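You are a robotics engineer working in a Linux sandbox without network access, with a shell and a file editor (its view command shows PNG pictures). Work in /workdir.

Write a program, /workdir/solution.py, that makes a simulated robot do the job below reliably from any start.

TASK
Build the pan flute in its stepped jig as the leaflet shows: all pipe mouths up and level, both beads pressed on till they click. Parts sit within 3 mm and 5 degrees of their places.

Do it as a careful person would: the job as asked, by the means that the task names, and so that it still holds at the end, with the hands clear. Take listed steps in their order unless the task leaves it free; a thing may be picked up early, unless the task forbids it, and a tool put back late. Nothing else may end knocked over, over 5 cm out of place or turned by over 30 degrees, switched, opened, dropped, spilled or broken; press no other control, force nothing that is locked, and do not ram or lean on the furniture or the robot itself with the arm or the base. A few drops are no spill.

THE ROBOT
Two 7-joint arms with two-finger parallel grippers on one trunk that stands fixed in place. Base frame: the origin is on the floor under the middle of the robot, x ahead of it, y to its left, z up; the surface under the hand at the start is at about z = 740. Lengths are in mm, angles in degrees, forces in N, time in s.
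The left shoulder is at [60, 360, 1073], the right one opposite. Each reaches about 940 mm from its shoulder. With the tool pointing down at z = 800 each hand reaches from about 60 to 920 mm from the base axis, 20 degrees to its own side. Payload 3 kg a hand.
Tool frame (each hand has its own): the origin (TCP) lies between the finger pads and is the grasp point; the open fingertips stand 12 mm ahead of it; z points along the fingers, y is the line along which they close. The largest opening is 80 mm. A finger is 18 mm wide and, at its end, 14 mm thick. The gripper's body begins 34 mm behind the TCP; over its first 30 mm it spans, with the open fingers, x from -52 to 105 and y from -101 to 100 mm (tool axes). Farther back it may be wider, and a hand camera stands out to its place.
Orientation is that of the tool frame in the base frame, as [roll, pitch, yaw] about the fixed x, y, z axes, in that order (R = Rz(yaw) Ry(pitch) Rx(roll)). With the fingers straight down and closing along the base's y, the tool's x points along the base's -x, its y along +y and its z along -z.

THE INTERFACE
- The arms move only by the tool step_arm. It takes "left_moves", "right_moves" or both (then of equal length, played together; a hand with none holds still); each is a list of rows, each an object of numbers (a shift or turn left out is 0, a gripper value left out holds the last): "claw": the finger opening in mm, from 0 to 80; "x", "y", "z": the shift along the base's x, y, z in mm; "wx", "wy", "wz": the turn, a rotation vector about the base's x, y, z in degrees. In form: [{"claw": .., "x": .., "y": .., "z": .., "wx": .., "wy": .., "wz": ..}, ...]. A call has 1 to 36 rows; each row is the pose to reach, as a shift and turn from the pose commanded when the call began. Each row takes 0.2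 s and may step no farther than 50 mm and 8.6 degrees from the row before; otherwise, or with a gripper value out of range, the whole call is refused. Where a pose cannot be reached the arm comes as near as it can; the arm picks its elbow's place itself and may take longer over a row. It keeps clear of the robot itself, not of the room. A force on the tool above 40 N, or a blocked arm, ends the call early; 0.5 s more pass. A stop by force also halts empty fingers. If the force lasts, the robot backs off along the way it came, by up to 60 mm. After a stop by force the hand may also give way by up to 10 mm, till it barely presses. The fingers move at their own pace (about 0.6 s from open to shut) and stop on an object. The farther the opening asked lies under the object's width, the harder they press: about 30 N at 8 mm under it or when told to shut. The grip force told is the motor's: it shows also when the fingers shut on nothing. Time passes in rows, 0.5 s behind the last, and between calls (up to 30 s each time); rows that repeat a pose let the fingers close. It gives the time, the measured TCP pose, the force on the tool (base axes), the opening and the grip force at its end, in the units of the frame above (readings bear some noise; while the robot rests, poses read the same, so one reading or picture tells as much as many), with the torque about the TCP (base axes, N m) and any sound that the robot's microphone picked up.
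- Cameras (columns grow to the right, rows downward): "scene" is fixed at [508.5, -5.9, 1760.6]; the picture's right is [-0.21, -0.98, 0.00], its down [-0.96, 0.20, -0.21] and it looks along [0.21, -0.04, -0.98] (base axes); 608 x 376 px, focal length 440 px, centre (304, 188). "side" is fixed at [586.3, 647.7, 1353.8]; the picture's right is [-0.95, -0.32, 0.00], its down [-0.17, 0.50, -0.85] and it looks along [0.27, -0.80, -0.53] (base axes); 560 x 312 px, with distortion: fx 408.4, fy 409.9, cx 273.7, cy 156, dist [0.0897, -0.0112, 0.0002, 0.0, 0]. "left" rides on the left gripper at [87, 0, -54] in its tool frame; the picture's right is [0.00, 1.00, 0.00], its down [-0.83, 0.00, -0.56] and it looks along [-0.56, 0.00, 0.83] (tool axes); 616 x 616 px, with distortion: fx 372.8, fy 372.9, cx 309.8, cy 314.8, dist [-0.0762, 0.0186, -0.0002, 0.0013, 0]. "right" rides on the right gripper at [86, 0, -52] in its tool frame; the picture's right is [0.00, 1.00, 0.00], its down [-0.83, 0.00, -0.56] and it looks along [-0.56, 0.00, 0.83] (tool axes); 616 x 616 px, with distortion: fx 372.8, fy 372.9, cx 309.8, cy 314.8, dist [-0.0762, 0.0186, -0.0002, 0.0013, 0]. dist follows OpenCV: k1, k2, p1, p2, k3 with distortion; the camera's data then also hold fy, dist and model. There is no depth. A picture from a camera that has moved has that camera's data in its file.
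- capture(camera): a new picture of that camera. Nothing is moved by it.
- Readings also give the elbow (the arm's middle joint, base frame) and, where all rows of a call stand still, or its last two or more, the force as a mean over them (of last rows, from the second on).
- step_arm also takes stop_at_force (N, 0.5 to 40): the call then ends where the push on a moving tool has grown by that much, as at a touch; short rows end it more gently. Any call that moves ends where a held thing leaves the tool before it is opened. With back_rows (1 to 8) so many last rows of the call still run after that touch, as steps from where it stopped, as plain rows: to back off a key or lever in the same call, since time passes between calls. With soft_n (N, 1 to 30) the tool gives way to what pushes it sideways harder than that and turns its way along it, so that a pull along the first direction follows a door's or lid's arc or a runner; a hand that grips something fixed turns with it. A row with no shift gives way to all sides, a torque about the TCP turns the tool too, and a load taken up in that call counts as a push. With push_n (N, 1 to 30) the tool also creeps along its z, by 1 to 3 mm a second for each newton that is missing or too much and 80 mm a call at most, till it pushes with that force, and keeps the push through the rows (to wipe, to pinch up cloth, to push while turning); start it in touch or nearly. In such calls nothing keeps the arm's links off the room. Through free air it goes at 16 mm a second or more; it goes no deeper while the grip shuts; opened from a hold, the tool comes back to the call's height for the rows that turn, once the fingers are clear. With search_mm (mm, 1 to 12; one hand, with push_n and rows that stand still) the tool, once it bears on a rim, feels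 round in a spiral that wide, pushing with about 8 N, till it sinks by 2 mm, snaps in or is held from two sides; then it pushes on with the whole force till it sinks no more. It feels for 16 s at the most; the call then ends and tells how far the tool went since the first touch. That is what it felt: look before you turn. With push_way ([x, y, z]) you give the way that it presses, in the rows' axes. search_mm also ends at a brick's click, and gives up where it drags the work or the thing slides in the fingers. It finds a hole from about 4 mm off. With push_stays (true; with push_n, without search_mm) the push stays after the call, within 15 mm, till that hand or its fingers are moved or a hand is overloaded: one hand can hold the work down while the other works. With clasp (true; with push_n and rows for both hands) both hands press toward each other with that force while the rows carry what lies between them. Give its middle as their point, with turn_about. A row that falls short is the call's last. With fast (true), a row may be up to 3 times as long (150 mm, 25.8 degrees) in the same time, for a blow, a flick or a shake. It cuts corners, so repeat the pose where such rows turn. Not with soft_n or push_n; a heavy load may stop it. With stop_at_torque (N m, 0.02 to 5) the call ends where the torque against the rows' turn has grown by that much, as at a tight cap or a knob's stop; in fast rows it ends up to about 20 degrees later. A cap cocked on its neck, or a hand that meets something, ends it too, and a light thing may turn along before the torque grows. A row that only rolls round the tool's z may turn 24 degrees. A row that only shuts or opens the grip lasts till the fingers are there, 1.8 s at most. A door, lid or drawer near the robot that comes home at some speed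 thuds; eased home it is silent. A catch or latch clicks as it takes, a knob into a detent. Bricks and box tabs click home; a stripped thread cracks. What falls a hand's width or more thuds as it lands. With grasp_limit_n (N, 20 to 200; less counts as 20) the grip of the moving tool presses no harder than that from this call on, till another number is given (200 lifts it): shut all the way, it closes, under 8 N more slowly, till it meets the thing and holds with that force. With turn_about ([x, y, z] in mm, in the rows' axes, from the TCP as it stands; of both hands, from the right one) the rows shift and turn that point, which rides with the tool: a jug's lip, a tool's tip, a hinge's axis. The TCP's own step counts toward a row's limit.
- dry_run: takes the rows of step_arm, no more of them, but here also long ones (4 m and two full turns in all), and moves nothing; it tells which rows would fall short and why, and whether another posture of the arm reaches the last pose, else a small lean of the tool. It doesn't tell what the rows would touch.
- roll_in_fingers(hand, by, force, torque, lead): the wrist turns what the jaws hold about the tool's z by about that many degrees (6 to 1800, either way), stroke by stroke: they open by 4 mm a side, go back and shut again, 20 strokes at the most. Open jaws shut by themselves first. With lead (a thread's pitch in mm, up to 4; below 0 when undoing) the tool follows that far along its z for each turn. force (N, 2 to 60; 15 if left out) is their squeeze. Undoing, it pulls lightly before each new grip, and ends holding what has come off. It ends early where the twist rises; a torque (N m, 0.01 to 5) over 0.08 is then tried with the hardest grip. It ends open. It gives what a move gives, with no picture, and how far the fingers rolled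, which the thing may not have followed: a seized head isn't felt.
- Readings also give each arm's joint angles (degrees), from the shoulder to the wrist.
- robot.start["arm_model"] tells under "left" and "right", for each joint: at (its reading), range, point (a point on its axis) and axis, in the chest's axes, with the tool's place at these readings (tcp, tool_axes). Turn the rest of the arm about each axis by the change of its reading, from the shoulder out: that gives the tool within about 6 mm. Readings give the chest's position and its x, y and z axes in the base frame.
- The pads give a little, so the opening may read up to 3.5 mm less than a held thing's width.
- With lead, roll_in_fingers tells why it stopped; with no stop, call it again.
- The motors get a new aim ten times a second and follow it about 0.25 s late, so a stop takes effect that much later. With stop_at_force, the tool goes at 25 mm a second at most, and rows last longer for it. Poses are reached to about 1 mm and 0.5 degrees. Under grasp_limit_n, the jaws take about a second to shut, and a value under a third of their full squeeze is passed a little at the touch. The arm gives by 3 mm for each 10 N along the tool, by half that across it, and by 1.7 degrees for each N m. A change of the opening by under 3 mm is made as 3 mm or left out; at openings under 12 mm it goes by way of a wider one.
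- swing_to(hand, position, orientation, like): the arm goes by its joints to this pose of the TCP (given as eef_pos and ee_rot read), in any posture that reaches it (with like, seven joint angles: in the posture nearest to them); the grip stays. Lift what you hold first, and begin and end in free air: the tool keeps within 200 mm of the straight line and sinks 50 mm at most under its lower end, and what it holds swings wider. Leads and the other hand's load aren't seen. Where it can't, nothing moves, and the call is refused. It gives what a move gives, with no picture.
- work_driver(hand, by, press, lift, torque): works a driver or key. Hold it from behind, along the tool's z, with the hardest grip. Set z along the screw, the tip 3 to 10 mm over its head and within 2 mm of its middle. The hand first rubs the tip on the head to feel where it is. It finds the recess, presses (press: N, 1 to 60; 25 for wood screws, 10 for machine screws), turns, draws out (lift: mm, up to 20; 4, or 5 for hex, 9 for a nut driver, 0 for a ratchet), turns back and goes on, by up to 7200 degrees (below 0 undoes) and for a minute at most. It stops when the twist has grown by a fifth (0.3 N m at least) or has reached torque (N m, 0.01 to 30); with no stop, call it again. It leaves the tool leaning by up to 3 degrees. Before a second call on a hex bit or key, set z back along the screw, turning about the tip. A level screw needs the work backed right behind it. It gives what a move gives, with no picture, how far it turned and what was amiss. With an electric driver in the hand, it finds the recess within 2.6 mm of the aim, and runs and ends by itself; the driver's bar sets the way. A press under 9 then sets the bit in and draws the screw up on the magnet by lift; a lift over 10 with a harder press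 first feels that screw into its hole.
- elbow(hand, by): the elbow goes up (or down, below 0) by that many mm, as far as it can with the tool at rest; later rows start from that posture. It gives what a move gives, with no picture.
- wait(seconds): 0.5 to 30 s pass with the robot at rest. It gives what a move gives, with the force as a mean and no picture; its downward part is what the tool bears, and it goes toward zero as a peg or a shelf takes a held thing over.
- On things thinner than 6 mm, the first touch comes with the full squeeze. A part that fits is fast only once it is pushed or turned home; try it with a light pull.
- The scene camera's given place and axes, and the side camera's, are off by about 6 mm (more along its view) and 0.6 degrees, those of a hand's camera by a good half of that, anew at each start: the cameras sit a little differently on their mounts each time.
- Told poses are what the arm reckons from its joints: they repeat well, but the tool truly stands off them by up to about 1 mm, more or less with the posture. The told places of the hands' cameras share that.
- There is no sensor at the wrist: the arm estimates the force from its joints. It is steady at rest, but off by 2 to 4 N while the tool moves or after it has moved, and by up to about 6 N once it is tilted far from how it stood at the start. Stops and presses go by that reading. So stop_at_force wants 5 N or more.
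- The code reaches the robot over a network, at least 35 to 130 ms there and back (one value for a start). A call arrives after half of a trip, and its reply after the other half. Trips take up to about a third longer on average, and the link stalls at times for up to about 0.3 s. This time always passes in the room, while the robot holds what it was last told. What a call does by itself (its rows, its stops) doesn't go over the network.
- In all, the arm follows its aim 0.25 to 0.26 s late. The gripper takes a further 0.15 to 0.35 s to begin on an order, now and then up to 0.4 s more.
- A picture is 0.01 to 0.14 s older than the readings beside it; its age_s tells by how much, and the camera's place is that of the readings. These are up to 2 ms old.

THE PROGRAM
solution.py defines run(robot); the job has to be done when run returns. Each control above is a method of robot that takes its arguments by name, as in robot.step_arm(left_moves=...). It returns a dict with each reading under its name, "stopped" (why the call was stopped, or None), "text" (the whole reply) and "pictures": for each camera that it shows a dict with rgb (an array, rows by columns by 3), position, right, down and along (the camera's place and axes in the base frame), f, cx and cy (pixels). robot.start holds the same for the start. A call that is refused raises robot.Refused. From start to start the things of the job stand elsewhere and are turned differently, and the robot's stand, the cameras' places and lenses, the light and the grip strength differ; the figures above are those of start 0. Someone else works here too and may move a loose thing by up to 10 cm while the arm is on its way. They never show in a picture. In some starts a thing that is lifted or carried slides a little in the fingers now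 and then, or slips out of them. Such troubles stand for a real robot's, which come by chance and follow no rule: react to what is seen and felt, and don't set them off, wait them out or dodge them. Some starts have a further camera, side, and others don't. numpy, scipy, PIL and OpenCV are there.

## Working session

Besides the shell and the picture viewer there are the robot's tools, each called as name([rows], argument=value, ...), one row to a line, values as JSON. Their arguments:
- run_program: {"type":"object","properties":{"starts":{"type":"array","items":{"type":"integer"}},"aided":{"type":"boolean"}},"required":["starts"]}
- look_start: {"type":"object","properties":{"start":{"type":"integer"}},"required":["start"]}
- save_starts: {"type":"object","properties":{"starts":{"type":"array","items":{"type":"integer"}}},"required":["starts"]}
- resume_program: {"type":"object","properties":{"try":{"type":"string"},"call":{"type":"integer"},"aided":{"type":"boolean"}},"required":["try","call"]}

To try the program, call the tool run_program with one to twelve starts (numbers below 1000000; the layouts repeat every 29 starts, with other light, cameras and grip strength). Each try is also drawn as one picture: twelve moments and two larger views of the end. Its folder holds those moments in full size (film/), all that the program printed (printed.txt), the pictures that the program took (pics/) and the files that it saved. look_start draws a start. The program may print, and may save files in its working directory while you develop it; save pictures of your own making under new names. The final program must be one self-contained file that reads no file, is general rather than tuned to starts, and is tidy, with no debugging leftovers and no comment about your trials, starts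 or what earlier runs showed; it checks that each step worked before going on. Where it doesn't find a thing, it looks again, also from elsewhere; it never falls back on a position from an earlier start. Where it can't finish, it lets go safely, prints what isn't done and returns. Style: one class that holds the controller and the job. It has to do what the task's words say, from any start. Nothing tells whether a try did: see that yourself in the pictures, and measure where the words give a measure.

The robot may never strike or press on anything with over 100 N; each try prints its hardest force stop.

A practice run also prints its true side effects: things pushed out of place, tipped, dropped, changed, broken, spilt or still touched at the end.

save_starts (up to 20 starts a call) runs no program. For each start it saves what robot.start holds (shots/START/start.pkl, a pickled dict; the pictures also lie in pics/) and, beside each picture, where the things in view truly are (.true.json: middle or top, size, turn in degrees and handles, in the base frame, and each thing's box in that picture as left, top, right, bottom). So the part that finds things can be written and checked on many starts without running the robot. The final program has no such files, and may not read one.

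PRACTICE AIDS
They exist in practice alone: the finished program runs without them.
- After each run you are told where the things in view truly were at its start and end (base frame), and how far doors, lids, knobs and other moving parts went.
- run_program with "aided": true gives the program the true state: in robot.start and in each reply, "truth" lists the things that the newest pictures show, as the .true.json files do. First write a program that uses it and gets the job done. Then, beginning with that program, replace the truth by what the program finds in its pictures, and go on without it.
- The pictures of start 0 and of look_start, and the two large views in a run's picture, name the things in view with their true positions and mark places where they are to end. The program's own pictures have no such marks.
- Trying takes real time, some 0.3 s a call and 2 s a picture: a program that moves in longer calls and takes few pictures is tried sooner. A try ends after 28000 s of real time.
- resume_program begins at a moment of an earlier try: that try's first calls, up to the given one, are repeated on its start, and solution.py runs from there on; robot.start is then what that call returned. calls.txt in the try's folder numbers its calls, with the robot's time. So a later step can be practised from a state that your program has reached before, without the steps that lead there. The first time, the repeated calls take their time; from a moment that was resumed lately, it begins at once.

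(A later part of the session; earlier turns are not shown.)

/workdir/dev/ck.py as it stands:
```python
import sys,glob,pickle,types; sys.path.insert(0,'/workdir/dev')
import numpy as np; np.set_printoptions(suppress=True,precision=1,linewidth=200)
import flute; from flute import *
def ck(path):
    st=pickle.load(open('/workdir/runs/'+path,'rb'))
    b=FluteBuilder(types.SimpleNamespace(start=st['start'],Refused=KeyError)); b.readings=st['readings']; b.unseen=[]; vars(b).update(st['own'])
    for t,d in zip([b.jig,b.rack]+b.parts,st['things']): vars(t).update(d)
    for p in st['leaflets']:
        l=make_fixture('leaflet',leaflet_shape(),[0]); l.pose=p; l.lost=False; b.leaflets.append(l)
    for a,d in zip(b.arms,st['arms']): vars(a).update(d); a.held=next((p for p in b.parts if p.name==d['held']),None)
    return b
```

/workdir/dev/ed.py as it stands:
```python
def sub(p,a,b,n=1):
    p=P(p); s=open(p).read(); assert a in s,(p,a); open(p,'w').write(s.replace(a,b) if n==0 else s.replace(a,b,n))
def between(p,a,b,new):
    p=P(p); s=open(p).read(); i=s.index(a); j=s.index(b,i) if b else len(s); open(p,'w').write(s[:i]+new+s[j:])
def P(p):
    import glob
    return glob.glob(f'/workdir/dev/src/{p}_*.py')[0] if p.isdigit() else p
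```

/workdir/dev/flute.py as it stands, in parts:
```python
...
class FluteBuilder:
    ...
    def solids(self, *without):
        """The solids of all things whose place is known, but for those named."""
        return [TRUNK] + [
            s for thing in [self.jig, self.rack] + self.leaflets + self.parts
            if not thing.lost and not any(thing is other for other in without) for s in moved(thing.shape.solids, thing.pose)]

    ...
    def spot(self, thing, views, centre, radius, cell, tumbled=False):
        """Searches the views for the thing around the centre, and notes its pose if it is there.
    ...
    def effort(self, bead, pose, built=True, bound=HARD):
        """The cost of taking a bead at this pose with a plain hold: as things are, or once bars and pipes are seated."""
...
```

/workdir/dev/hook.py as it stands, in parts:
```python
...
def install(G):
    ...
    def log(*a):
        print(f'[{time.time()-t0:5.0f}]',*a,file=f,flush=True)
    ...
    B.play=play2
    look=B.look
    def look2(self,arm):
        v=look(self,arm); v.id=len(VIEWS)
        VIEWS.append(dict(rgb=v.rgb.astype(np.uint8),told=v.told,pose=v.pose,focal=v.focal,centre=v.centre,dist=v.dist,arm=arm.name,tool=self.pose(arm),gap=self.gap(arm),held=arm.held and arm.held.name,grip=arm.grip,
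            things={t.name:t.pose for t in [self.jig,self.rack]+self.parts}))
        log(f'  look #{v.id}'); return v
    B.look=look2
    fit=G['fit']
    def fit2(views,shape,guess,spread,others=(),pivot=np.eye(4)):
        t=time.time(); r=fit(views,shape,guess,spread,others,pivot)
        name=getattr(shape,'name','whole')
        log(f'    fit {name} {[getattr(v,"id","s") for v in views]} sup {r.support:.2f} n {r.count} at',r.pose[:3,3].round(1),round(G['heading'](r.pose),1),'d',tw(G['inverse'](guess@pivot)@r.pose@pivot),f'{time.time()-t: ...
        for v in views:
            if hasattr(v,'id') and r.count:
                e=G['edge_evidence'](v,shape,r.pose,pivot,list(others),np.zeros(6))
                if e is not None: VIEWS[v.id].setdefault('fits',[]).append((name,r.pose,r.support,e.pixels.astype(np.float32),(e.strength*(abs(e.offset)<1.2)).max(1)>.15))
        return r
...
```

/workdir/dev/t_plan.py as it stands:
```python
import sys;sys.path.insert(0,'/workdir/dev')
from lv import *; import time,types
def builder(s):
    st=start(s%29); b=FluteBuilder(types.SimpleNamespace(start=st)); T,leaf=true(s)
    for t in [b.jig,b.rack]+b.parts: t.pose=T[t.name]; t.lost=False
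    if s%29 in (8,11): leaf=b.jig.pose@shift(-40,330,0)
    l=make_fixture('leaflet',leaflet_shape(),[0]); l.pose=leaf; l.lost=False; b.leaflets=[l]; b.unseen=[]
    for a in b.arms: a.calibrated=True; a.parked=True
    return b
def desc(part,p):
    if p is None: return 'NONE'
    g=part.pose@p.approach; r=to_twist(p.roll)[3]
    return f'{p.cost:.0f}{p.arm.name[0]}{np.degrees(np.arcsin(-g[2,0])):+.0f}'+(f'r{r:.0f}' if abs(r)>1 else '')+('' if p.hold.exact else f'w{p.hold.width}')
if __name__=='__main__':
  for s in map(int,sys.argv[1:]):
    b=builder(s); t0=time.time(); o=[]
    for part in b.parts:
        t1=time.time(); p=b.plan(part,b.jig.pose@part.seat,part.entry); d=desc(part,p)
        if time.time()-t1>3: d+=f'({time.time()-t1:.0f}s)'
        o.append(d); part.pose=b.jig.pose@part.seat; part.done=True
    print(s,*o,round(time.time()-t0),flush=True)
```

View /workdir/runs/018_start3/film.png

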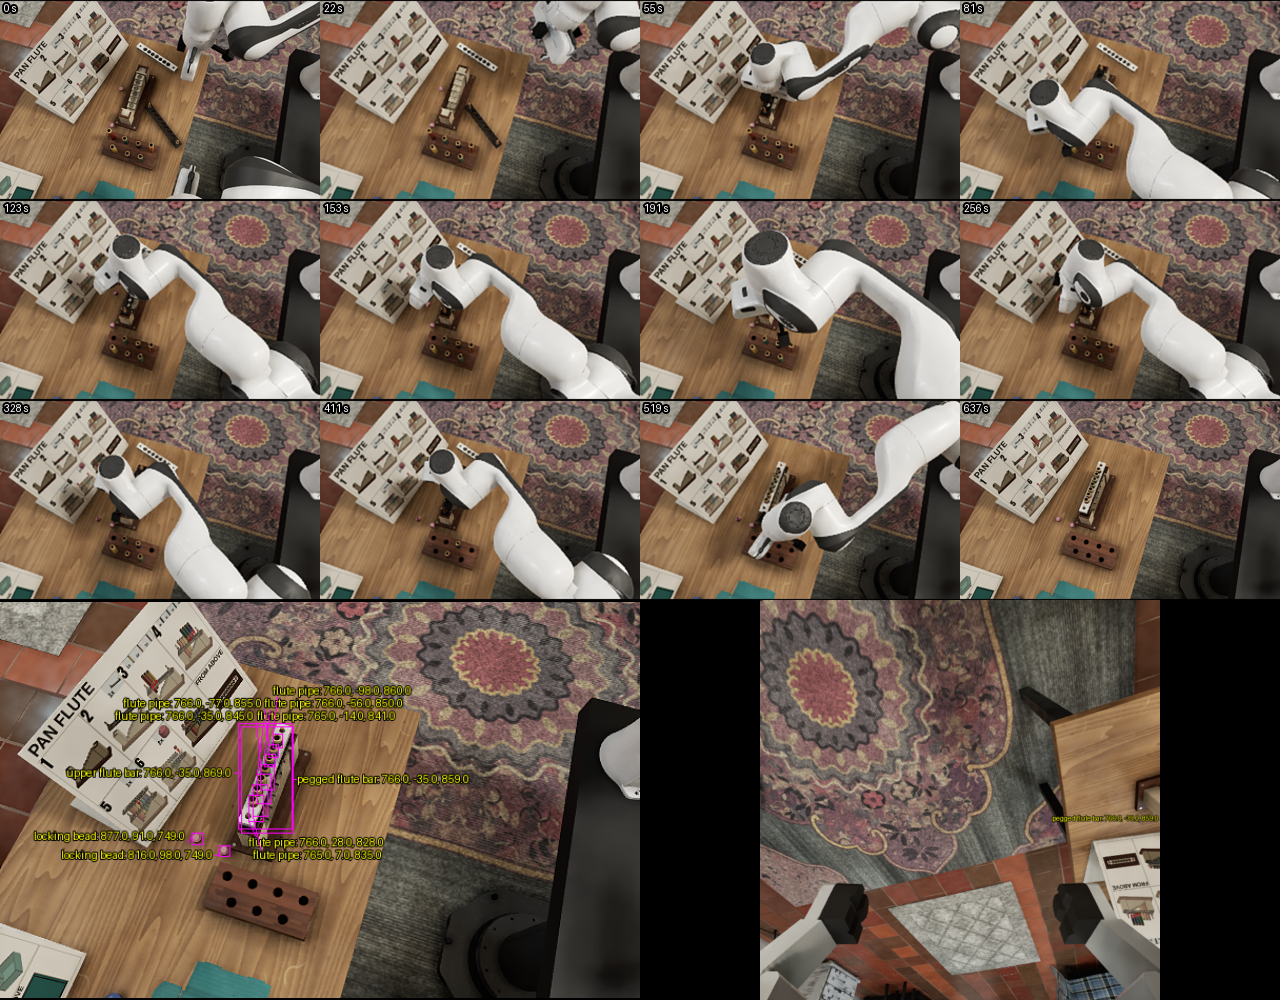

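```bash
cd /workdir; python - <<'E'
import sys; sys.path.insert(0,'dev')
from ed import sub, between
h='/workdir/dev/hook.py'
sub(h,"        name=getattr(shape,'name','whole')\n","        name=getattr(shape,'name','whole')\n        if QUIET: return r\n")
sub(h,"    fit=G['fit']\n","""    fit=G['fit']; QUIET=[]; spot=B.spot
    def spot2(self,thing,views,*a):
        QUIET.append(1)
        try: r=spot(self,thing,views,*a)
        finally: QUIET.pop()
        if r: G['fit'](views,thing.shape,thing.pose,np.full(6,.01),self.solids(thing)); log('    lean',round(G['lean'](thing.pose)))
        return r
    B.spot=spot2
""")
E
grep "rake\|raking" runs/018_start3/log.txt | head -12 | cut -c1-120; cat dev/t_top.py; python - <<'E'
import sys; sys.path.insert(0,'/workdir/dev')
from ck import *
import glob
f=sorted(glob.glob('/workdir/runs/018_start3/ck_*'))
b=ck(f[0][14:]); print([(p.shut_in,b.effort(p,p.pose,bound=30),b.effort(p,p.pose,False,30)) for p in b.parts[-2:]])
E
```

```text
[  136] rake left first bead
[  136] plan_raking left first bead
[  149] plan_raking -> [[852.4 -35.4 748. ],[867.4  -9.4 748. ],[867.5  20.6 748. ],[867.5  50.6 748. ],[859.8  79.6 748
[  535] rake -> True 398.6s
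[  535] rake left second bead
[  535] plan_raking left second bead
[  535] plan_raking -> [] 0.0s
[  535] rake -> False 0.0s
[  590] rake left first bead
[  590] plan_raking left first bead
[  590] plan_raking -> [] 0.0s
[  590] rake -> False 0.0s
from t_plan import *; from mont import mont
def top(b,title,extra=()):
    im=np.full((600,600,3),255,np.uint8); c=b.jig.pose[:2,3]
    px=lambda p:(np.c_[300-(p[:,1]-c[1])*.75,300-(p[:,0]-c[0])*.75]).astype(np.int32)
    for t,col in [(b.leaflets[0],(200,200,200)),(b.jig,(120,80,30)),(b.rack,(120,80,30))]+[(p,(255,0,0)) for p in b.parts]:
        for s in moved(t.shape.solids,t.pose): cv2.polylines(im,[cv2.convexHull(px(skin([s],8)))],True,col,1)
    for s in extra: cv2.polylines(im,[cv2.convexHull(px(skin([s],8)))],True,(0,150,0),1)
    for a in b.arms: cv2.circle(im,tuple(px(a.points[:1])[0].tolist()),int(798*.75),(0,0,255),1)
    cv2.putText(im,title,(5,20),0,.7,(0,0,0),2); return im
if __name__=='__main__': mont([top(builder(int(s)),s) for s in sys.argv[1:]],4,'/workdir/v/m.png',.75)
[(True, inf, inf), (True, inf, inf)]
```

```bash
cd /workdir; wc -l dev/src/*; cat dev/src/00_head.py dev/src/10_geometry.py
```

```text
   57 dev/src/00_head.py
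  112 dev/src/10_geometry.py
  162 dev/src/20_shapes.py
  127 dev/src/30_edges.py
   79 dev/src/40_search.py
  220 dev/src/50_arm.py
  136 dev/src/60_parts.py
  653 dev/src/70_job.py
 1546 total
"""Builds the pan flute in its stepped jig, in the order of the leaflet. Lengths are in mm, angles in degrees."""
from collections import namedtuple
from contextlib import suppress
from functools import lru_cache
from types import SimpleNamespace

import cv2
import numpy as np
from scipy.optimize import least_squares
from scipy.spatial.transform import Rotation

Solid = namedtuple('Solid', 'pose half round')

TABLE = 740.0
UP = np.array([0.0, 0.0, 1.0])
PIPE_LENGTHS = (135, 120, 107, 100, 90, 80, 71)
PIPE_COLOURS = ('red', 'orange', 'yellow', 'green', 'teal', 'blue', 'purple')
HOLES = np.arange(-3, 4) * 21.0
PEGS = (-90.0, 90.0)
POST = 92.0          # the jig's posts, above the table
STEP_TOP = 161.0     # a step's top plus the length of its pipe
MOUTH = 155.0        # the mouths of the seated pipes, above the table
BAR, COLLAR, PIN, BEAD, RACK = 14.0, 30.0, 54.0, 17.0, 35.0
SPARE = 9            # how much wider than a part the fingers open
HOVER = 55.0         # the hand's height over a grasp, before and after it
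RUN_UP, STROKE = 8.0, 30.0     # a push on a bead: before the touch, and after it
CELL = 5.0           # the grid of the table's map
EASY, HARD = 5.0, 9.0     # costs of a grasp
SLACK = np.array([0.5, 0.5, 0.5, 0.25, 0.25, 0.25])     # between a commanded and a reached pose
EDGE_NOISE = 1.0     # pixels
UNSEEN = 0.25        # the likeness to any colour of a point that no picture shows
REST = np.array([0.0, 10.0, 0.0, 110.0, 0.0, 60.0, 0.0])
STRETCHED = 33.0     # the elbow joint at the edge of reach
ARM_SPAN, WRIST_BACK, WRIST_SIDE = 718.0, 207.0, 88.0   # shoulder to wrist; wrist behind and beside the tool's origin
CALIBRATION_VIEWS = ((0, -20, 420), (80, 0, 420), (120, -30, 380), (0, 20, 480), (-75, -10, 400))   # yaw, tilt, distance

# Colours against the table's, as logarithms: brightness, red over green, blue over green; then their spreads.
COLOURS = {
    'table': (-0.08, 0.01, 0, 0.35, 0.06, 0.07),
    'dark': (-1.6, 0, 0, 0.6, 0.3, 0.35),
    'maple': (0.42, -0.2, 0.22, 0.3, 0.06, 0.07),
    'walnut': (-0.65, 0.14, 0.11, 0.3, 0.09, 0.08),
    'ebony': (-0.9, -0.2, 0.3, 0.55, 0.07, 0.07),
    'ivory': (0.58, -0.25, 0.31, 0.2, 0.05, 0.05),
    'paper': (0.4, -0.24, 0.29, 0.3, 0.05, 0.06),
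    'pink': (0.3, 0.04, 0.38, 0.3, 0.09, 0.07),
    'cane': (0.13, -0.11, 0.01, 0.25, 0.06, 0.08),
    'red': (-0.9, 0.82, 0.07, 0.35, 0.22, 0.1),
    'orange': (-0.47, 0.37, -0.25, 0.3, 0.14, 0.09),
    'yellow': (-0.31, 0.01, -0.42, 0.35, 0.07, 0.09),
    'green': (-1.09, -0.6, -0.19, 0.45, 0.22, 0.1),
    'teal': (-0.77, -0.77, 0.21, 0.4, 0.28, 0.12),
    'blue': (-0.93, -0.44, 0.74, 0.45, 0.2, 0.3),
    'purple': (-1.6, 0.21, 0.66, 0.6, 0.14, 0.3),
}


# ---------------------------------------------------------------- poses and solids

def frame(position=(0, 0, 0), axes=None):
    pose = np.eye(4)
    pose[:3, 3] = position
    if axes is not None:
        pose[:3, :3] = axes
    return pose


def turn(axis, degrees):
    return frame(axes=Rotation.from_euler(axis, degrees, degrees=True).as_matrix())


def shift(x=0.0, y=0.0, z=0.0):
    return frame((x, y, z))


def inverse(pose):
    return frame(-pose[:3, :3].T @ pose[:3, 3], pose[:3, :3].T)


def place(pose, points):
    return np.asarray(points, float) @ pose[:3, :3].T + pose[:3, 3]


def from_twist(twist):
    """Pose from a shift in mm and a rotation vector in degrees."""
    return frame(twist[:3], Rotation.from_rotvec(twist[3:], degrees=True).as_matrix())


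def to_twist(pose):
    return np.r_[pose[:3, 3], Rotation.from_matrix(pose[:3, :3]).as_rotvec(degrees=True)]


def wrap(degrees):
    return (degrees + 180.0) % 360.0 - 180.0


def heading(pose):
    return np.degrees(np.arctan2(pose[1, 0], pose[0, 0]))


def lean(poses):
    """The angle between a pose's z axis and the vertical."""
    return np.degrees(np.arccos(np.clip(poses[..., 2, 2], -1, 1)))


def unit(vectors):
    return vectors / np.maximum(np.linalg.norm(vectors, axis=-1, keepdims=True), 1e-9)


def box(x0, x1, y0, y1, z0, z1, pose=np.eye(4)):
    low, high = np.array([x0, y0, z0], float), np.array([x1, y1, z1], float)
    return Solid(pose @ frame((low + high) / 2), abs(high - low) / 2, False)


def rod(x, y, radius, z0, z1, pose=np.eye(4)):
    return Solid(pose @ shift(x, y, (z0 + z1) / 2), np.array([radius, radius, abs(z1 - z0) / 2]), True)


def moved(solids, pose):
    return [Solid(pose @ s.pose, s.half, s.round) for s in solids]


def distance_to(solids, points):
    """Signed distance from each point to the nearest solid."""
    best = np.full(points.shape[:-1], 1e4)
    for s in solids:
        local = np.abs((points - s.pose[:3, 3]) @ s.pose[:3, :3])
        x, y, z = np.moveaxis(local, -1, 0)
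        parts = ([np.hypot(x, y) - s.half[0]] if s.round else [x - s.half[0], y - s.half[1]]) + [z - s.half[2]]
        outside = np.sqrt(sum(np.maximum(p, 0) ** 2 for p in parts))
        best = np.minimum(best, outside + np.minimum(np.maximum.reduce(parts), 0))
    return best


def hidden(solids, points, eye):
    """Tells for each point whether a solid lies between it and the eye."""
    blocked = np.zeros(len(points), bool)
    for s in solids:
        start = (eye - s.pose[:3, 3]) @ s.pose[:3, :3]
        way = (points - eye) @ s.pose[:3, :3] + 1e-9
        near, far = np.zeros(len(points)), np.ones(len(points))
        for k in (2,) if s.round else (0, 1, 2):
            a, b = (-s.half[k] - start[k]) / way[:, k], (s.half[k] - start[k]) / way[:, k]
            near, far = np.maximum(near, np.minimum(a, b)), np.minimum(far, np.maximum(a, b))
        if s.round:
            square = way[:, 0] ** 2 + way[:, 1] ** 2
            middle = -(way[:, :2] @ start[:2]) / square
            span = np.sqrt(np.maximum(middle ** 2 - (start[:2] @ start[:2] - s.half[0] ** 2) / square, 0))
            near, far = np.maximum(near, middle - span), np.minimum(far, middle + span)
        blocked |= near < far
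    return blocked


def skin(solids, spacing):
    """Points spread over the surfaces of the solids."""
    points = []
    for s in solids:
        x, y, z = (np.linspace(-h, h, int(np.ceil(2 * h / spacing)) + 1) for h in s.half)
        grid = np.stack(np.meshgrid(x, y, z, indexing='ij'), -1).reshape(-1, 3)
        if s.round:
            angle = np.linspace(0, 2 * np.pi, max(8, int(2 * np.pi * s.half[0] / spacing)), endpoint=False)
            wall = np.array([[s.half[0] * np.cos(a), s.half[0] * np.sin(a), h] for a in angle for h in z])
            grid = np.r_[wall, grid[(np.hypot(*grid[:, :2].T) < s.half[0]) & (abs(grid[:, 2]) > s.half[2] - 1e-6)]]
        else:
            grid = grid[(abs(grid) > s.half - 1e-6).any(1)]
        points.append(place(s.pose, grid))
    return np.concatenate(points)
```

```bash
cd /workdir; cat dev/src/70_job.py | sed -n 1,420p
```

```text
# ---------------------------------------------------------------- the controller and the job

class FluteBuilder:
    """Drives the two arms and builds the flute. A step that goes wrong raises RuntimeError."""

    def __init__(self, robot):
        self.robot, self.readings = robot, robot.start
        self.arms = [make_arm(robot.start, name) for name in ('left', 'right')]
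        for arm in self.arms:
            arm.aim = self.pose(arm)
            arm.camera = inverse(self.pose(arm)) @ make_view(robot.start['pictures'][arm.name]).pose
        self.jig = make_fixture('jig', jig_shape(), range(0, 360, 3))
        self.rack = make_fixture('rack', rack_shape(), range(0, 180, 3))
        self.parts, self.leaflets = make_parts(), []
        self.unseen = [box(250, 1400, -900, 900, TABLE, TABLE + 280)]
        self.ground = self.bare = self.trouble = None
        self.clicks = 0

    # ------------------------------------------------------------ what is known

    def pose(self, arm):
        angles = self.readings[f'{arm.name}_ee_rot']
        return frame(self.readings[f'{arm.name}_eef_pos'], Rotation.from_euler('xyz', angles, degrees=True).as_matrix())

    def gap(self, arm):
        return self.readings[f'{arm.name}_finger_gap']

    def solids(self, *without):
        """The solids of all things whose place is known, but for those named."""
        return [TRUNK] + [
            s for thing in [self.jig, self.rack] + self.leaflets + self.parts
            if not thing.lost and not any(thing is other for other in without) for s in moved(thing.shape.solids, thing.pose)]

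    def load(self, arm):
        """Points on the held part, in the tool frame."""
        return place(arm.grip, skin(arm.held.shape.solids, 4.0)) if arm.held else None

    def seat_of(self, part):
        return self.jig.pose @ part.seat

    def seated(self, part):
        """Tells whether the part is in its place; a bead may still have to be pressed down."""
        away, angle = offset(part, part.pose, self.seat_of(part))
        if part.kind == 'bead':
            return np.hypot(*(part.pose - self.seat_of(part))[:2, 3]) < 2.5 and away < 6.5 and angle < 15
        return away < 2.5 and angle < 4

    def possible(self, thing, pose, slack):
        """Tells whether the thing can be at this pose without reaching into the table, a fixture or its like."""
        points = place(pose, skin(thing.shape.solids, 12.0))
        fixtures = self.solids(*self.parts, self.rack if thing.kind == 'pipe' else thing)
        twins = [middle(part) for part in self.parts if part.kind == thing.kind and part is not thing and not part.lost]
        return (points[:, 2].min() > TABLE - slack and gap_to(fixtures, points) > -slack - 6 * (thing.kind == 'pipe')
                and all(np.linalg.norm(middle(thing, pose) - twin) > 13 for twin in twins))

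    def hands(self):
        """The arms, the one that is at work first."""
        return sorted(self.arms, key=lambda arm: (arm.parked, not arm.calibrated))

    # ------------------------------------------------------------ moving

    def play(self, arm, poses, claw=None, **options):
        """Runs the tool through the poses, one a row. With a force among the options, tells whether it stopped early."""
        for first in range(0, len(poses), 36):
            rows, batch = [], poses[first:first + 36]
            for pose in batch:
                twist = np.r_[pose[:3, 3] - arm.aim[:3, 3], to_twist(pose @ inverse(arm.aim))[3:]]
                rows.append(dict(zip(('x', 'y', 'z', 'wx', 'wy', 'wz'), twist.tolist())))
            if claw is not None:
                rows[0]['claw'] = float(claw)
            self.readings = self.robot.step_arm(**{f'{arm.name}_moves': rows}, **options)
            self.clicks += 'snap' in str(self.readings.get('heard'))
            stopped, part = self.readings['stopped'], arm.held
            astray = stopped or 'push_n' in options or np.linalg.norm((self.pose(arm) - batch[-1])[:3, 3]) > 2.5
            arm.aim = self.pose(arm) if astray else batch[-1]
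            if part:
                part.pose = self.pose(arm) @ arm.grip
                if self.gap(arm) < arm.width - 4.5 or 'left the tool' in str(stopped):
                    arm.held, part.lost = None, True
                    raise RuntimeError(f'the {part.name} slipped out of the fingers')
            if stopped and not options:
                raise RuntimeError(stopped)
            if stopped:
                return True
        return False

    def glide(self, arm, goal, speed=20.0, **options):
        """Moves the tool on a straight line, by speed mm a row."""
        twist = to_twist(inverse(arm.aim) @ goal)
        count = int(max(np.linalg.norm(twist[:3]) / speed, np.linalg.norm(twist[3:]) / 4)) + 1
        return self.play(arm, [arm.aim @ from_twist(twist * (k + 1) / count) for k in range(count)], **options)

    def rise(self, arm, height, speed=12.0, **options):
        return self.glide(arm, shift(z=height + self.pose(arm)[2, 3] - arm.aim[2, 3]) @ arm.aim, speed, **options)

    def descend(self, arm, goal):
        """Lowers the tool from above to a pose at which it should touch nothing."""
        self.glide(arm, shift(z=arm.aim[2, 3] - goal[2, 3] - 10) @ goal)
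        self.glide(arm, goal, 5, stop_at_force=8)
        if np.linalg.norm(self.pose(arm)[:3, 3] - goal[:3, 3]) > 2.5:
            raise RuntimeError('the hand met something on its way down')

    def set_gap(self, arm, gap):
        self.play(arm, [arm.aim] * 3, claw=gap)

    def travel(self, arm, goal, claw=None):
        """Takes the hand to the goal on a way that is clear of all known things."""
        arm.parked = False
        points = hand_skin(round(max(self.gap(arm), claw or 0))) + ((self.load(arm),) if arm.held else ())
        start = np.array(self.readings[f'{arm.name}_joint angles'])
        path = route(arm, start, goal, np.concatenate(points), self.solids(arm.held) + self.unseen, 36 if arm.held else 46)
        if path is None:
            raise RuntimeError('no clear way for the hand')
        error = arm.aim[:3, 3] - chain(arm, start[None])[2][0, :3, 3]
        path[:, :3, 3] += np.linspace(1, 0, len(path))[:, None] * error
        self.play(arm, path, claw)
        if self.readings[f'{arm.name}_elbow'][2] < chain(arm, solve_joints(arm, goal)[0])[0][0, 3, 2] - 40:
            self.readings = self.robot.elbow(hand=arm.name, by=300)
        miss = to_twist(inverse(self.pose(arm)) @ goal)
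        arm.aim = self.pose(arm) @ from_twist(np.clip(miss, -SLACK, SLACK))
        if np.linalg.norm(miss[:3]) > 6 or np.linalg.norm(miss[3:]) > 2:
            raise RuntimeError('the hand fell short')

    def park(self, arm):
        if not arm.parked:
            side = np.sign(arm.points[0][1])
            self.travel(arm, shift(400, side * 500, 1190) @ tool_axes(side * 20))
            arm.parked = True

    def use(self, arm):
        """Clears the room for this arm, and has its camera calibrated."""
        self.park(self.arms[arm is self.arms[0]])
        if not arm.calibrated:
            self.calibrate(arm)

    # ------------------------------------------------------------ seeing

    def look(self, arm):
        reply = self.robot.capture(camera=arm.name)
        self.clicks += 'snap' in str(reply.get('heard'))
        view = make_view(reply['pictures'][arm.name])
        view.told = self.pose(arm) @ arm.camera
        view.pose = view.told @ arm.mount
        view.solids = moved([Solid(s.pose, s.half + 1, s.round) for s in hand_solids(self.gap(arm))[:7]], self.pose(arm))
        return view

    def view_of(self, arm, point, distance, yaw, tilt, *without):
        """A view of the point from as near to the wanted side as the arm gets, if any; yaw 0 looks away from the shoulder."""
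        way, eye = point - arm.points[0], place(arm.camera, (0, 0, distance))
        yaw += np.degrees(np.arctan2(way[1], way[0]))
        options = [(y, t) for y in range(-180, 180, 15) for t in range(-40, 31, 10)]
        poses = np.array([frame(point) @ tool_axes(y, t) @ frame(-eye) for y, t in options])
        screens = self.solids(arm.held, *without)
        costs = [abs(wrap(y - yaw)) / 20 + abs(t - tilt) / 12
                 + 15 * hidden(screens, np.array([point]), (pose @ arm.camera)[:3, 3])[0] for (y, t), pose in zip(options, poses)]
        _, best = cheapest(arm, poses, np.array(costs), 80, self.solids(arm.held) + self.unseen, load=self.load(arm))
        if best is None:
            return []
        self.travel(arm, poses[best], None if arm.held else 80)
        view = self.look(arm)
        if arm.held:
            view.solids += moved(arm.held.shape.solids, arm.held.pose)
        return [view]

    def calibrate(self, arm):
        """Looks at the jig from several sides to learn how the camera sits on the hand. Gives the views."""
        views, sightings, first = [], [], not any(a.calibrated for a in self.arms)
        known = self.jig.pose
        for yaw, tilt, distance in CALIBRATION_VIEWS:
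            centre = place(self.jig.pose, (0, 0, 50))
            for view in self.view_of(arm, centre, distance, yaw, tilt, self.jig, *self.parts):
                views.append(view)
                guesses = [self.jig.pose]
                if first and not sightings:
                    guess = search([view], self.jig.rests, centre, 60, 3.0, [], 1)[0][2]
                    guesses = [guess, guess @ turn('z', 180)]
                found = max((fit([view], self.jig.shape, guess, (5, 5, 5, 0.5, 0.5, 1.5), self.solids(self.jig))
                             for guess in guesses), key=lambda f: f.support)
                if found.support > 0.5 and found.count > 100:
                    sightings.append(SimpleNamespace(told=view.told, seen=inverse(view.pose) @ found.pose,
                                                     information=found.information))
                    spread = (30, 30, 0.4, 0.05, 0.05, 5) if first else (0.7, 0.7, 0.4, 0.05, 0.05, 0.1)
                    arm.mount, self.jig.pose = solve_mount(sightings, upright(found.pose if first else known), spread)
        if len(sightings) < 3:
            raise RuntimeError('the jig is not in sight')
        for view in views:
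            view.pose = view.told @ arm.mount
        arm.calibrated = True
        return views

    def spot(self, thing, views, centre, radius, cell, tumbled=False):
        """Searches the views for the thing around the centre, and notes its pose if it is there.
        A thing that may have tumbled is looked for in all its rests, else only in its usual one."""
        others, best = self.solids(thing), 0.0
        spread = (cell, 2.5, 3) if tumbled else (cell, 0.4, 0.1)
        for score, rest, ground in search(views, thing.rests if tumbled else thing.rests[:1], centre, radius, cell, others, 8):
            for alike in [np.eye(4)] + thing.alike * tumbled if score > max(0.3, best) else ():
                if self.possible(thing, ground @ rest.pose @ alike, 8 + cell):
                    found = refit(views, thing, ground @ rest.pose @ alike, spread, others)
                    colour = resemblance(views, rest.marks, found.pose @ inverse(rest.pose @ alike), others)
                    if (found.count >= 20 and found.support > 0.45 and colour > 0.42 and found.support * colour > max(best, 0.3)
                            and self.possible(thing, found.pose, 4 + cell / 2)):
                        best, thing.pose, thing.lost = found.support * colour, found.pose, False
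        return best > 0

    def survey(self, rank):
        """Finds the jig (at the scene camera's guess of this rank), the other things and the bare table."""
        for arm in self.arms:
            self.park(arm)
        view = make_view(self.robot.capture(camera='scene')['pictures']['scene'])
        self.jig.pose, self.jig.lost = search([view], self.jig.rests, (650, 0), 400, 4.0, [], rank + 1)[rank][2], False
        views = self.calibrate(min(self.arms, key=lambda a: np.linalg.norm(a.points[0] - self.jig.pose[:3, 3])))
        centre, self.leaflets = self.jig.pose[:3, 3], []
        for _ in range(2):
            leaflet = make_fixture('leaflet', leaflet_shape(), range(0, 360, 4))
            if self.spot(leaflet, views, centre, 750, 8.0):
                self.leaflets.append(leaflet)
        if not self.spot(self.rack, views, centre, 420, 4.0):
            self.seek(self.rack)
        for part in self.parts:
            self.spot(part, views, *((self.rack.pose[:3, 3], 100, 2.0) if part.kind == 'pipe' else (centre, 450, 3.0)))
        self.unseen, self.ground = [], table_grid(centre, 80, CELL)
        wood = cv2.medianBlur(colour_map(views, 'table', self.ground, self.solids()), 5) > 0.35
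        self.bare = np.pad((wood | (distance_to(self.solids(), self.ground) < 25))[1:-1, 1:-1], 1)

    def seek(self, thing):
        """Looks for a lost thing from several sides, where it was last and then all round the jig; then from near by."""
        arm, centre, views = self.hands()[0], self.jig.pose[:3, 3], []
        last = centre if thing.pose is None else upright(thing.pose)[:3, 3]
        tumbled = thing.kind is not None
        for point, distance, yaws in ((last, 340, (-50, 50)), (last, 340, (140, -140)), (centre, 480, (-60, 60)),
                                      (centre, 480, (150, -150, 0))):
            for yaw in yaws:
                views += self.view_of(arm, point + 30 * UP, distance, yaw, -20, self.jig)
            if views and self.spot(thing, views[-4:], point, distance - 100, 3.0, tumbled):
                point, distance = middle(thing), 170 + max(thing.shape.solids[0].half)
                near = [view for yaw in (-70, 70) for view in self.view_of(arm, point, distance, yaw, -10, thing)]
                if self.spot(thing, near + views[-1:], point, 24, 2.0, tumbled):
                    return
                thing.lost = True
        raise RuntimeError(f'the {thing.name} is nowhere to be seen')

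    def confirm(self, part, view, spread=(2, 0.7, 0.4)):
        """Measures a resting part anew, if the view shows its place. Tells whether it is there; if not, it is lost."""
        found = refit([view], part, part.pose, spread, self.solids(part))
        if found.count >= 20:
            part.lost = found.support < 0.55
            part.pose = part.pose if part.lost else found.pose
        return not part.lost

    def inspect(self, arm, view):
        """Measures how the held part sits in the fingers, and notes it if it has slid."""
        part, tool = arm.held, self.pose(arm)
        close, wide = (fit([view], part.shape, tool @ arm.anchor, spread, self.solids(part), inverse(arm.anchor))
                       for spread in ((0.7, 0.8, 0.6, 0.7, 0.9, 0.7), (4, 1, 4, 1.5, 6, 1.5)))
        slid = wide.support > close.support + 0.04
        found = wide if slid else close
        if found.support < 0.45:
            raise RuntimeError(f'the {part.name} is not in the fingers as it was')
        arm.grip, part.pose = inverse(tool) @ found.pose, found.pose
        if slid:
            arm.anchor = arm.grip

    def sight_jig(self, view):
        """Measures the jig, with what is seated in it, as this view has it."""
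        done = [part for part in self.parts if part.done]
        whole = joined([thing.shape for thing in [self.jig] + done], [np.eye(4)] + [part.seat for part in done])
        found = fit([view], whole, self.jig.pose, (1.2, 1.2, 1.0, 0.12, 0.12, 0.25), self.solids(self.jig, *done), shift(z=POST))
        if found.count >= 60 and found.support > 0.55:
            self.jig.pose = found.pose
            for part in done:
                part.pose = self.seat_of(part)

    # ------------------------------------------------------------ planning

    def plan(self, part, goals, entry, start=None, exact=True, bound=np.inf):
        """A good hand and hold to take the part from the start (where it is) to one of the goals, or None."""
        start, goals = part.pose if start is None else start, np.reshape(goals, (-1, 1, 4, 4))
        solids, best, enough = self.solids(part), SimpleNamespace(cost=bound, arm=None), bound
        holds = [hold for hold in part.holds if hold.exact or not exact]
        tools = part.turns @ np.array([hold.pose for hold in holds])[:, None]
        least = slant(start @ tools).min(1) + slant(goals[0] @ tools).min(1) + [hold.cost for hold in holds]
        for k in np.argsort(least):
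            hold, gap = holds[k], holds[k].width + SPARE
            if least[k] >= enough:
                break
            if gap_to(part.shape.solids, place(hold.pose, hand_skin(gap)[1])) < 4:
                continue
            picks, puts = (start @ tools[k, :, None] @ hold.rolls).reshape(-1, 4, 4), (goals @ tools[k]).reshape(-1, 4, 4)
            costs = hold.cost + slant(picks) + np.resize(hold.roll_costs, len(picks)) + staleness(picks, part.misses)
            pads, eyes = (picks @ shift(z=6))[:, :3, 3].mean(0), (picks @ self.arms[0].camera)[:, :3, 3]
            costs += 2.5 * hidden(solids, eyes + HOVER * UP, pads) + 1.5 * hidden(solids, eyes, pads)
            for arm in self.hands():
                cost, pick = cheapest(arm, picks, costs + arm.parked + (not arm.calibrated), gap, solids, [HOVER * UP],
                                      best.cost - min((slant(puts) + stretch(arm, puts)).min(), 99))
                if pick is not None:
                    cost, put = cheapest(arm, puts, cost + slant(puts), gap, solids, [entry * UP], best.cost)
                    if put is not None:
                        enough = (cost + least[k]) / 2
                        best = SimpleNamespace(cost=cost, arm=arm, hold=hold, roll=hold.rolls[pick % len(hold.rolls)],
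                                               approach=inverse(start) @ picks[pick])
        return best if best.arm else None

    def effort(self, bead, pose, built=True, bound=HARD):
        """The cost of taking a bead at this pose with a plain hold: as things are, or once bars and pipes are seated."""
        solids = self.solids(bead) if not built else self.solids(*self.parts) + [
            s for part in self.parts if part.kind != 'bead' for s in moved(part.shape.solids, self.seat_of(part))]
        holds = [hold for hold in bead.holds if hold.cost < 2]
        picks = (pose @ bead.turns @ np.array([hold.pose for hold in holds])[:, None]).reshape(-1, 4, 4)
        costs = np.repeat([hold.cost for hold in holds], len(bead.turns)) + slant(picks)
        return min(cheapest(arm, picks, costs, holds[0].width + SPARE, solids, [HOVER * UP], bound)[0] for arm in self.arms)

    def plan_push(self, arms, part, point, height, way):
        """The best hand and pose to push the part along the way, with the shut fingers or the foot of a held pipe
        starting at this height over the point. Gives None if there is none."""
        axes = np.array([tool_axes(yaw, tilt) for yaw in range(0, 360, 15) for tilt in range(-40, 41, 8)])
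        best = SimpleNamespace(cost=np.inf, arm=None)
        for arm in arms:
            load, solids = self.load(arm), self.solids(part, arm.held)
            tip, pusher = (arm.grip, load) if arm.held else (shift(z=12) @ turn('x', 180), hand_skin(0)[0])
            tools = frame(point) @ axes @ frame(-tip[:3, 3])
            tools[:, 2, 3] = height - (axes[:, 2, :3] @ pusher.T).min(1)
            costs = slant(tools) + (lean(tools @ tip) / 16) ** 2 + arm.parked
            cost, k = cheapest(arm, tools, costs, round(self.gap(arm)) if arm.held else 0, solids, [HOVER * UP, way],
                               best.cost, load)
            if k is not None:
                best = SimpleNamespace(cost=cost, arm=arm, tool=tools[k], way=way)
        return best if best.arm else None

    def plan_topple(self, bar, pose):
        """The push that lays a bar on its underside, if it lies on its side and has room to fall."""
        for side in (-1,) if bar is self.parts[0] else (-1, 1):
            way, centre = side * unit(pose[:3, 2] * (1, 1, 0)), middle(bar, pose)
            fallen = shift(*(centre + 24 * way)[:2], TABLE) @ turn('z', heading(pose))
            points = place(fallen, skin(bar.shape.solids, 5.0))
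            if gap_to(self.solids(bar), points) > 4 and self.on_table(points):
                push = self.plan_push(self.hands(), bar, centre - 29 * way, centre[2] + 5, 42 * way + 6 * UP)
                if push:
                    return push
        return None

    def plan_stroke(self, arm, bead, start, end):
        """The push that takes a bead from the start to the end, or None."""
        way, solids = unit((end - start) * (1, 1, 0)), self.solids(bead, arm.held)
        behind = start - (RUN_UP + (17.5 if arm.held else 21)) * way
        if gap_to(solids, np.linspace(behind, end, 12)[np.r_[0, 6:12]]) < 10 or not self.on_table(np.array([end + 20 * way])):
            return None
        return self.plan_push([arm], bead, behind, TABLE + 2, (RUN_UP + (end - start) @ way) * way)

    def plan_raking(self, arm, bead):
        """The stops on a short way along which this arm can push the bead to where it is easy to take."""
        start, best, bound = middle(bead), [], HARD + 12
        ways = [place(turn('z', heading(self.jig.pose) + angle), (STROKE, 0, 0)) for angle in range(0, 360, 15)]
        paths, visited = [[start]], start[None]
        for path in paths:
            toll = 1.5 * len(path)
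            for end in path[-1] + np.array(ways) if toll < bound else ():
                if np.linalg.norm(visited - end, axis=1).min() > 14 and self.plan_stroke(arm, bead, path[-1], end):
                    paths.append(path + [end])
                    visited = np.r_[visited, [end]]
                    cost = toll + self.effort(bead, frame(end - start) @ bead.pose, bound=min(bound - toll, HARD - 2))
                    if cost < bound:
                        best, bound = paths[-1][1:], cost
        return best

    def on_table(self, points):
        cells = np.clip(np.rint((points[:, :2] - self.ground[0, 0, :2]) / CELL).astype(int), 0, len(self.bare) - 1)
        return self.bare[cells[:, 0], cells[:, 1]].all()

    def onward_cost(self, part, pose, bound):
        """The cost of the step that would follow if the part rested at this pose."""
        if lean(pose) < 30 and part.kind == 'bead':
            return self.effort(part, pose, bound=bound)
        if lean(pose) > 30 and part.kind == 'bar':
            plan = self.plan_topple(part, pose)
        else:
            goals = [self.seat_of(part)] + [upright(frame(middle(part, pose)))] * int(lean(pose) > 30)
            plan = self.plan(part, goals, part.entry, pose, bound=bound)
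        return plan.cost if plan else np.inf

    def free_places(self, part, stand):
        """Poses in which the part can rest so on bare table, and from which it is easy to go on."""
        free = self.bare & (distance_to(self.solids(part), self.ground + 8 * UP) > 0)
        room = cv2.distanceTransform(free.astype(np.uint8), cv2.DIST_L2, 5) * CELL
        reach = np.min([np.linalg.norm((self.ground - arm.points[0])[..., :2], axis=-1) for arm in self.arms], 0)
        handy = -np.linalg.norm(self.ground - self.jig.pose[:3, 3], axis=-1) / 10 - np.maximum(abs(reach - 540) - 130, 0) / 3
        yaws = heading(self.jig.pose) + np.arange(0, 360, 30 if part.kind == 'bar' or lean(stand) > 1 else 360)
        scores = []
        for yaw in yaws:
            cells = np.rint(place(turn('z', yaw) @ stand, skin(part.shape.solids, 20.0))[:, :2] / CELL).astype(int)
            least = np.min([np.roll(room, -cell, (0, 1)) for cell in np.unique(cells, axis=0)], 0)
            scores.append(np.where(least > 24, np.minimum(least, 70) + handy, -np.inf))
        scores, places, bound = np.array(scores), [], np.inf
        while np.isfinite(scores.max()) and len(places) < (20 if bound < np.inf else 60):
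            k, i, j = np.unravel_index(scores.argmax(), scores.shape)
            scores[k, np.linalg.norm(self.ground - self.ground[i, j], axis=-1) < 60] = -np.inf
            pose = frame(self.ground[i, j]) @ turn('z', yaws[k]) @ stand
            places.append((self.onward_cost(part, pose, bound), pose))
            bound = min(bound, places[-1][0] + 2)
        return np.array([pose for cost, pose in places if cost < bound])

    # ------------------------------------------------------------ handling

    def pick(self, part, plan):
        arm, width, planned = plan.arm, plan.hold.width, part.pose
        self.use(arm)
        part.misses.append(planned @ plan.approach)
        self.travel(arm, shift(z=HOVER) @ planned @ plan.approach, width + SPARE)
        if not self.confirm(part, self.look(arm)) or offset(part, part.pose, planned)[0] > 4:
            part.misses.pop()
            raise RuntimeError(f'the {part.name} is not where it was')
        part.lost = True
        self.descend(arm, part.pose @ plan.approach)
        self.confirm(part, self.look(arm), (1, 0.7, 0.4))
        self.set_gap(arm, 0)
        if not -4 < self.gap(arm) - width < 2.5:
            part.lost = True
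            self.set_gap(arm, max(self.gap(arm), width) + SPARE)
            raise RuntimeError(f'the fingers missed the {part.name}')
        part.misses.pop()
```

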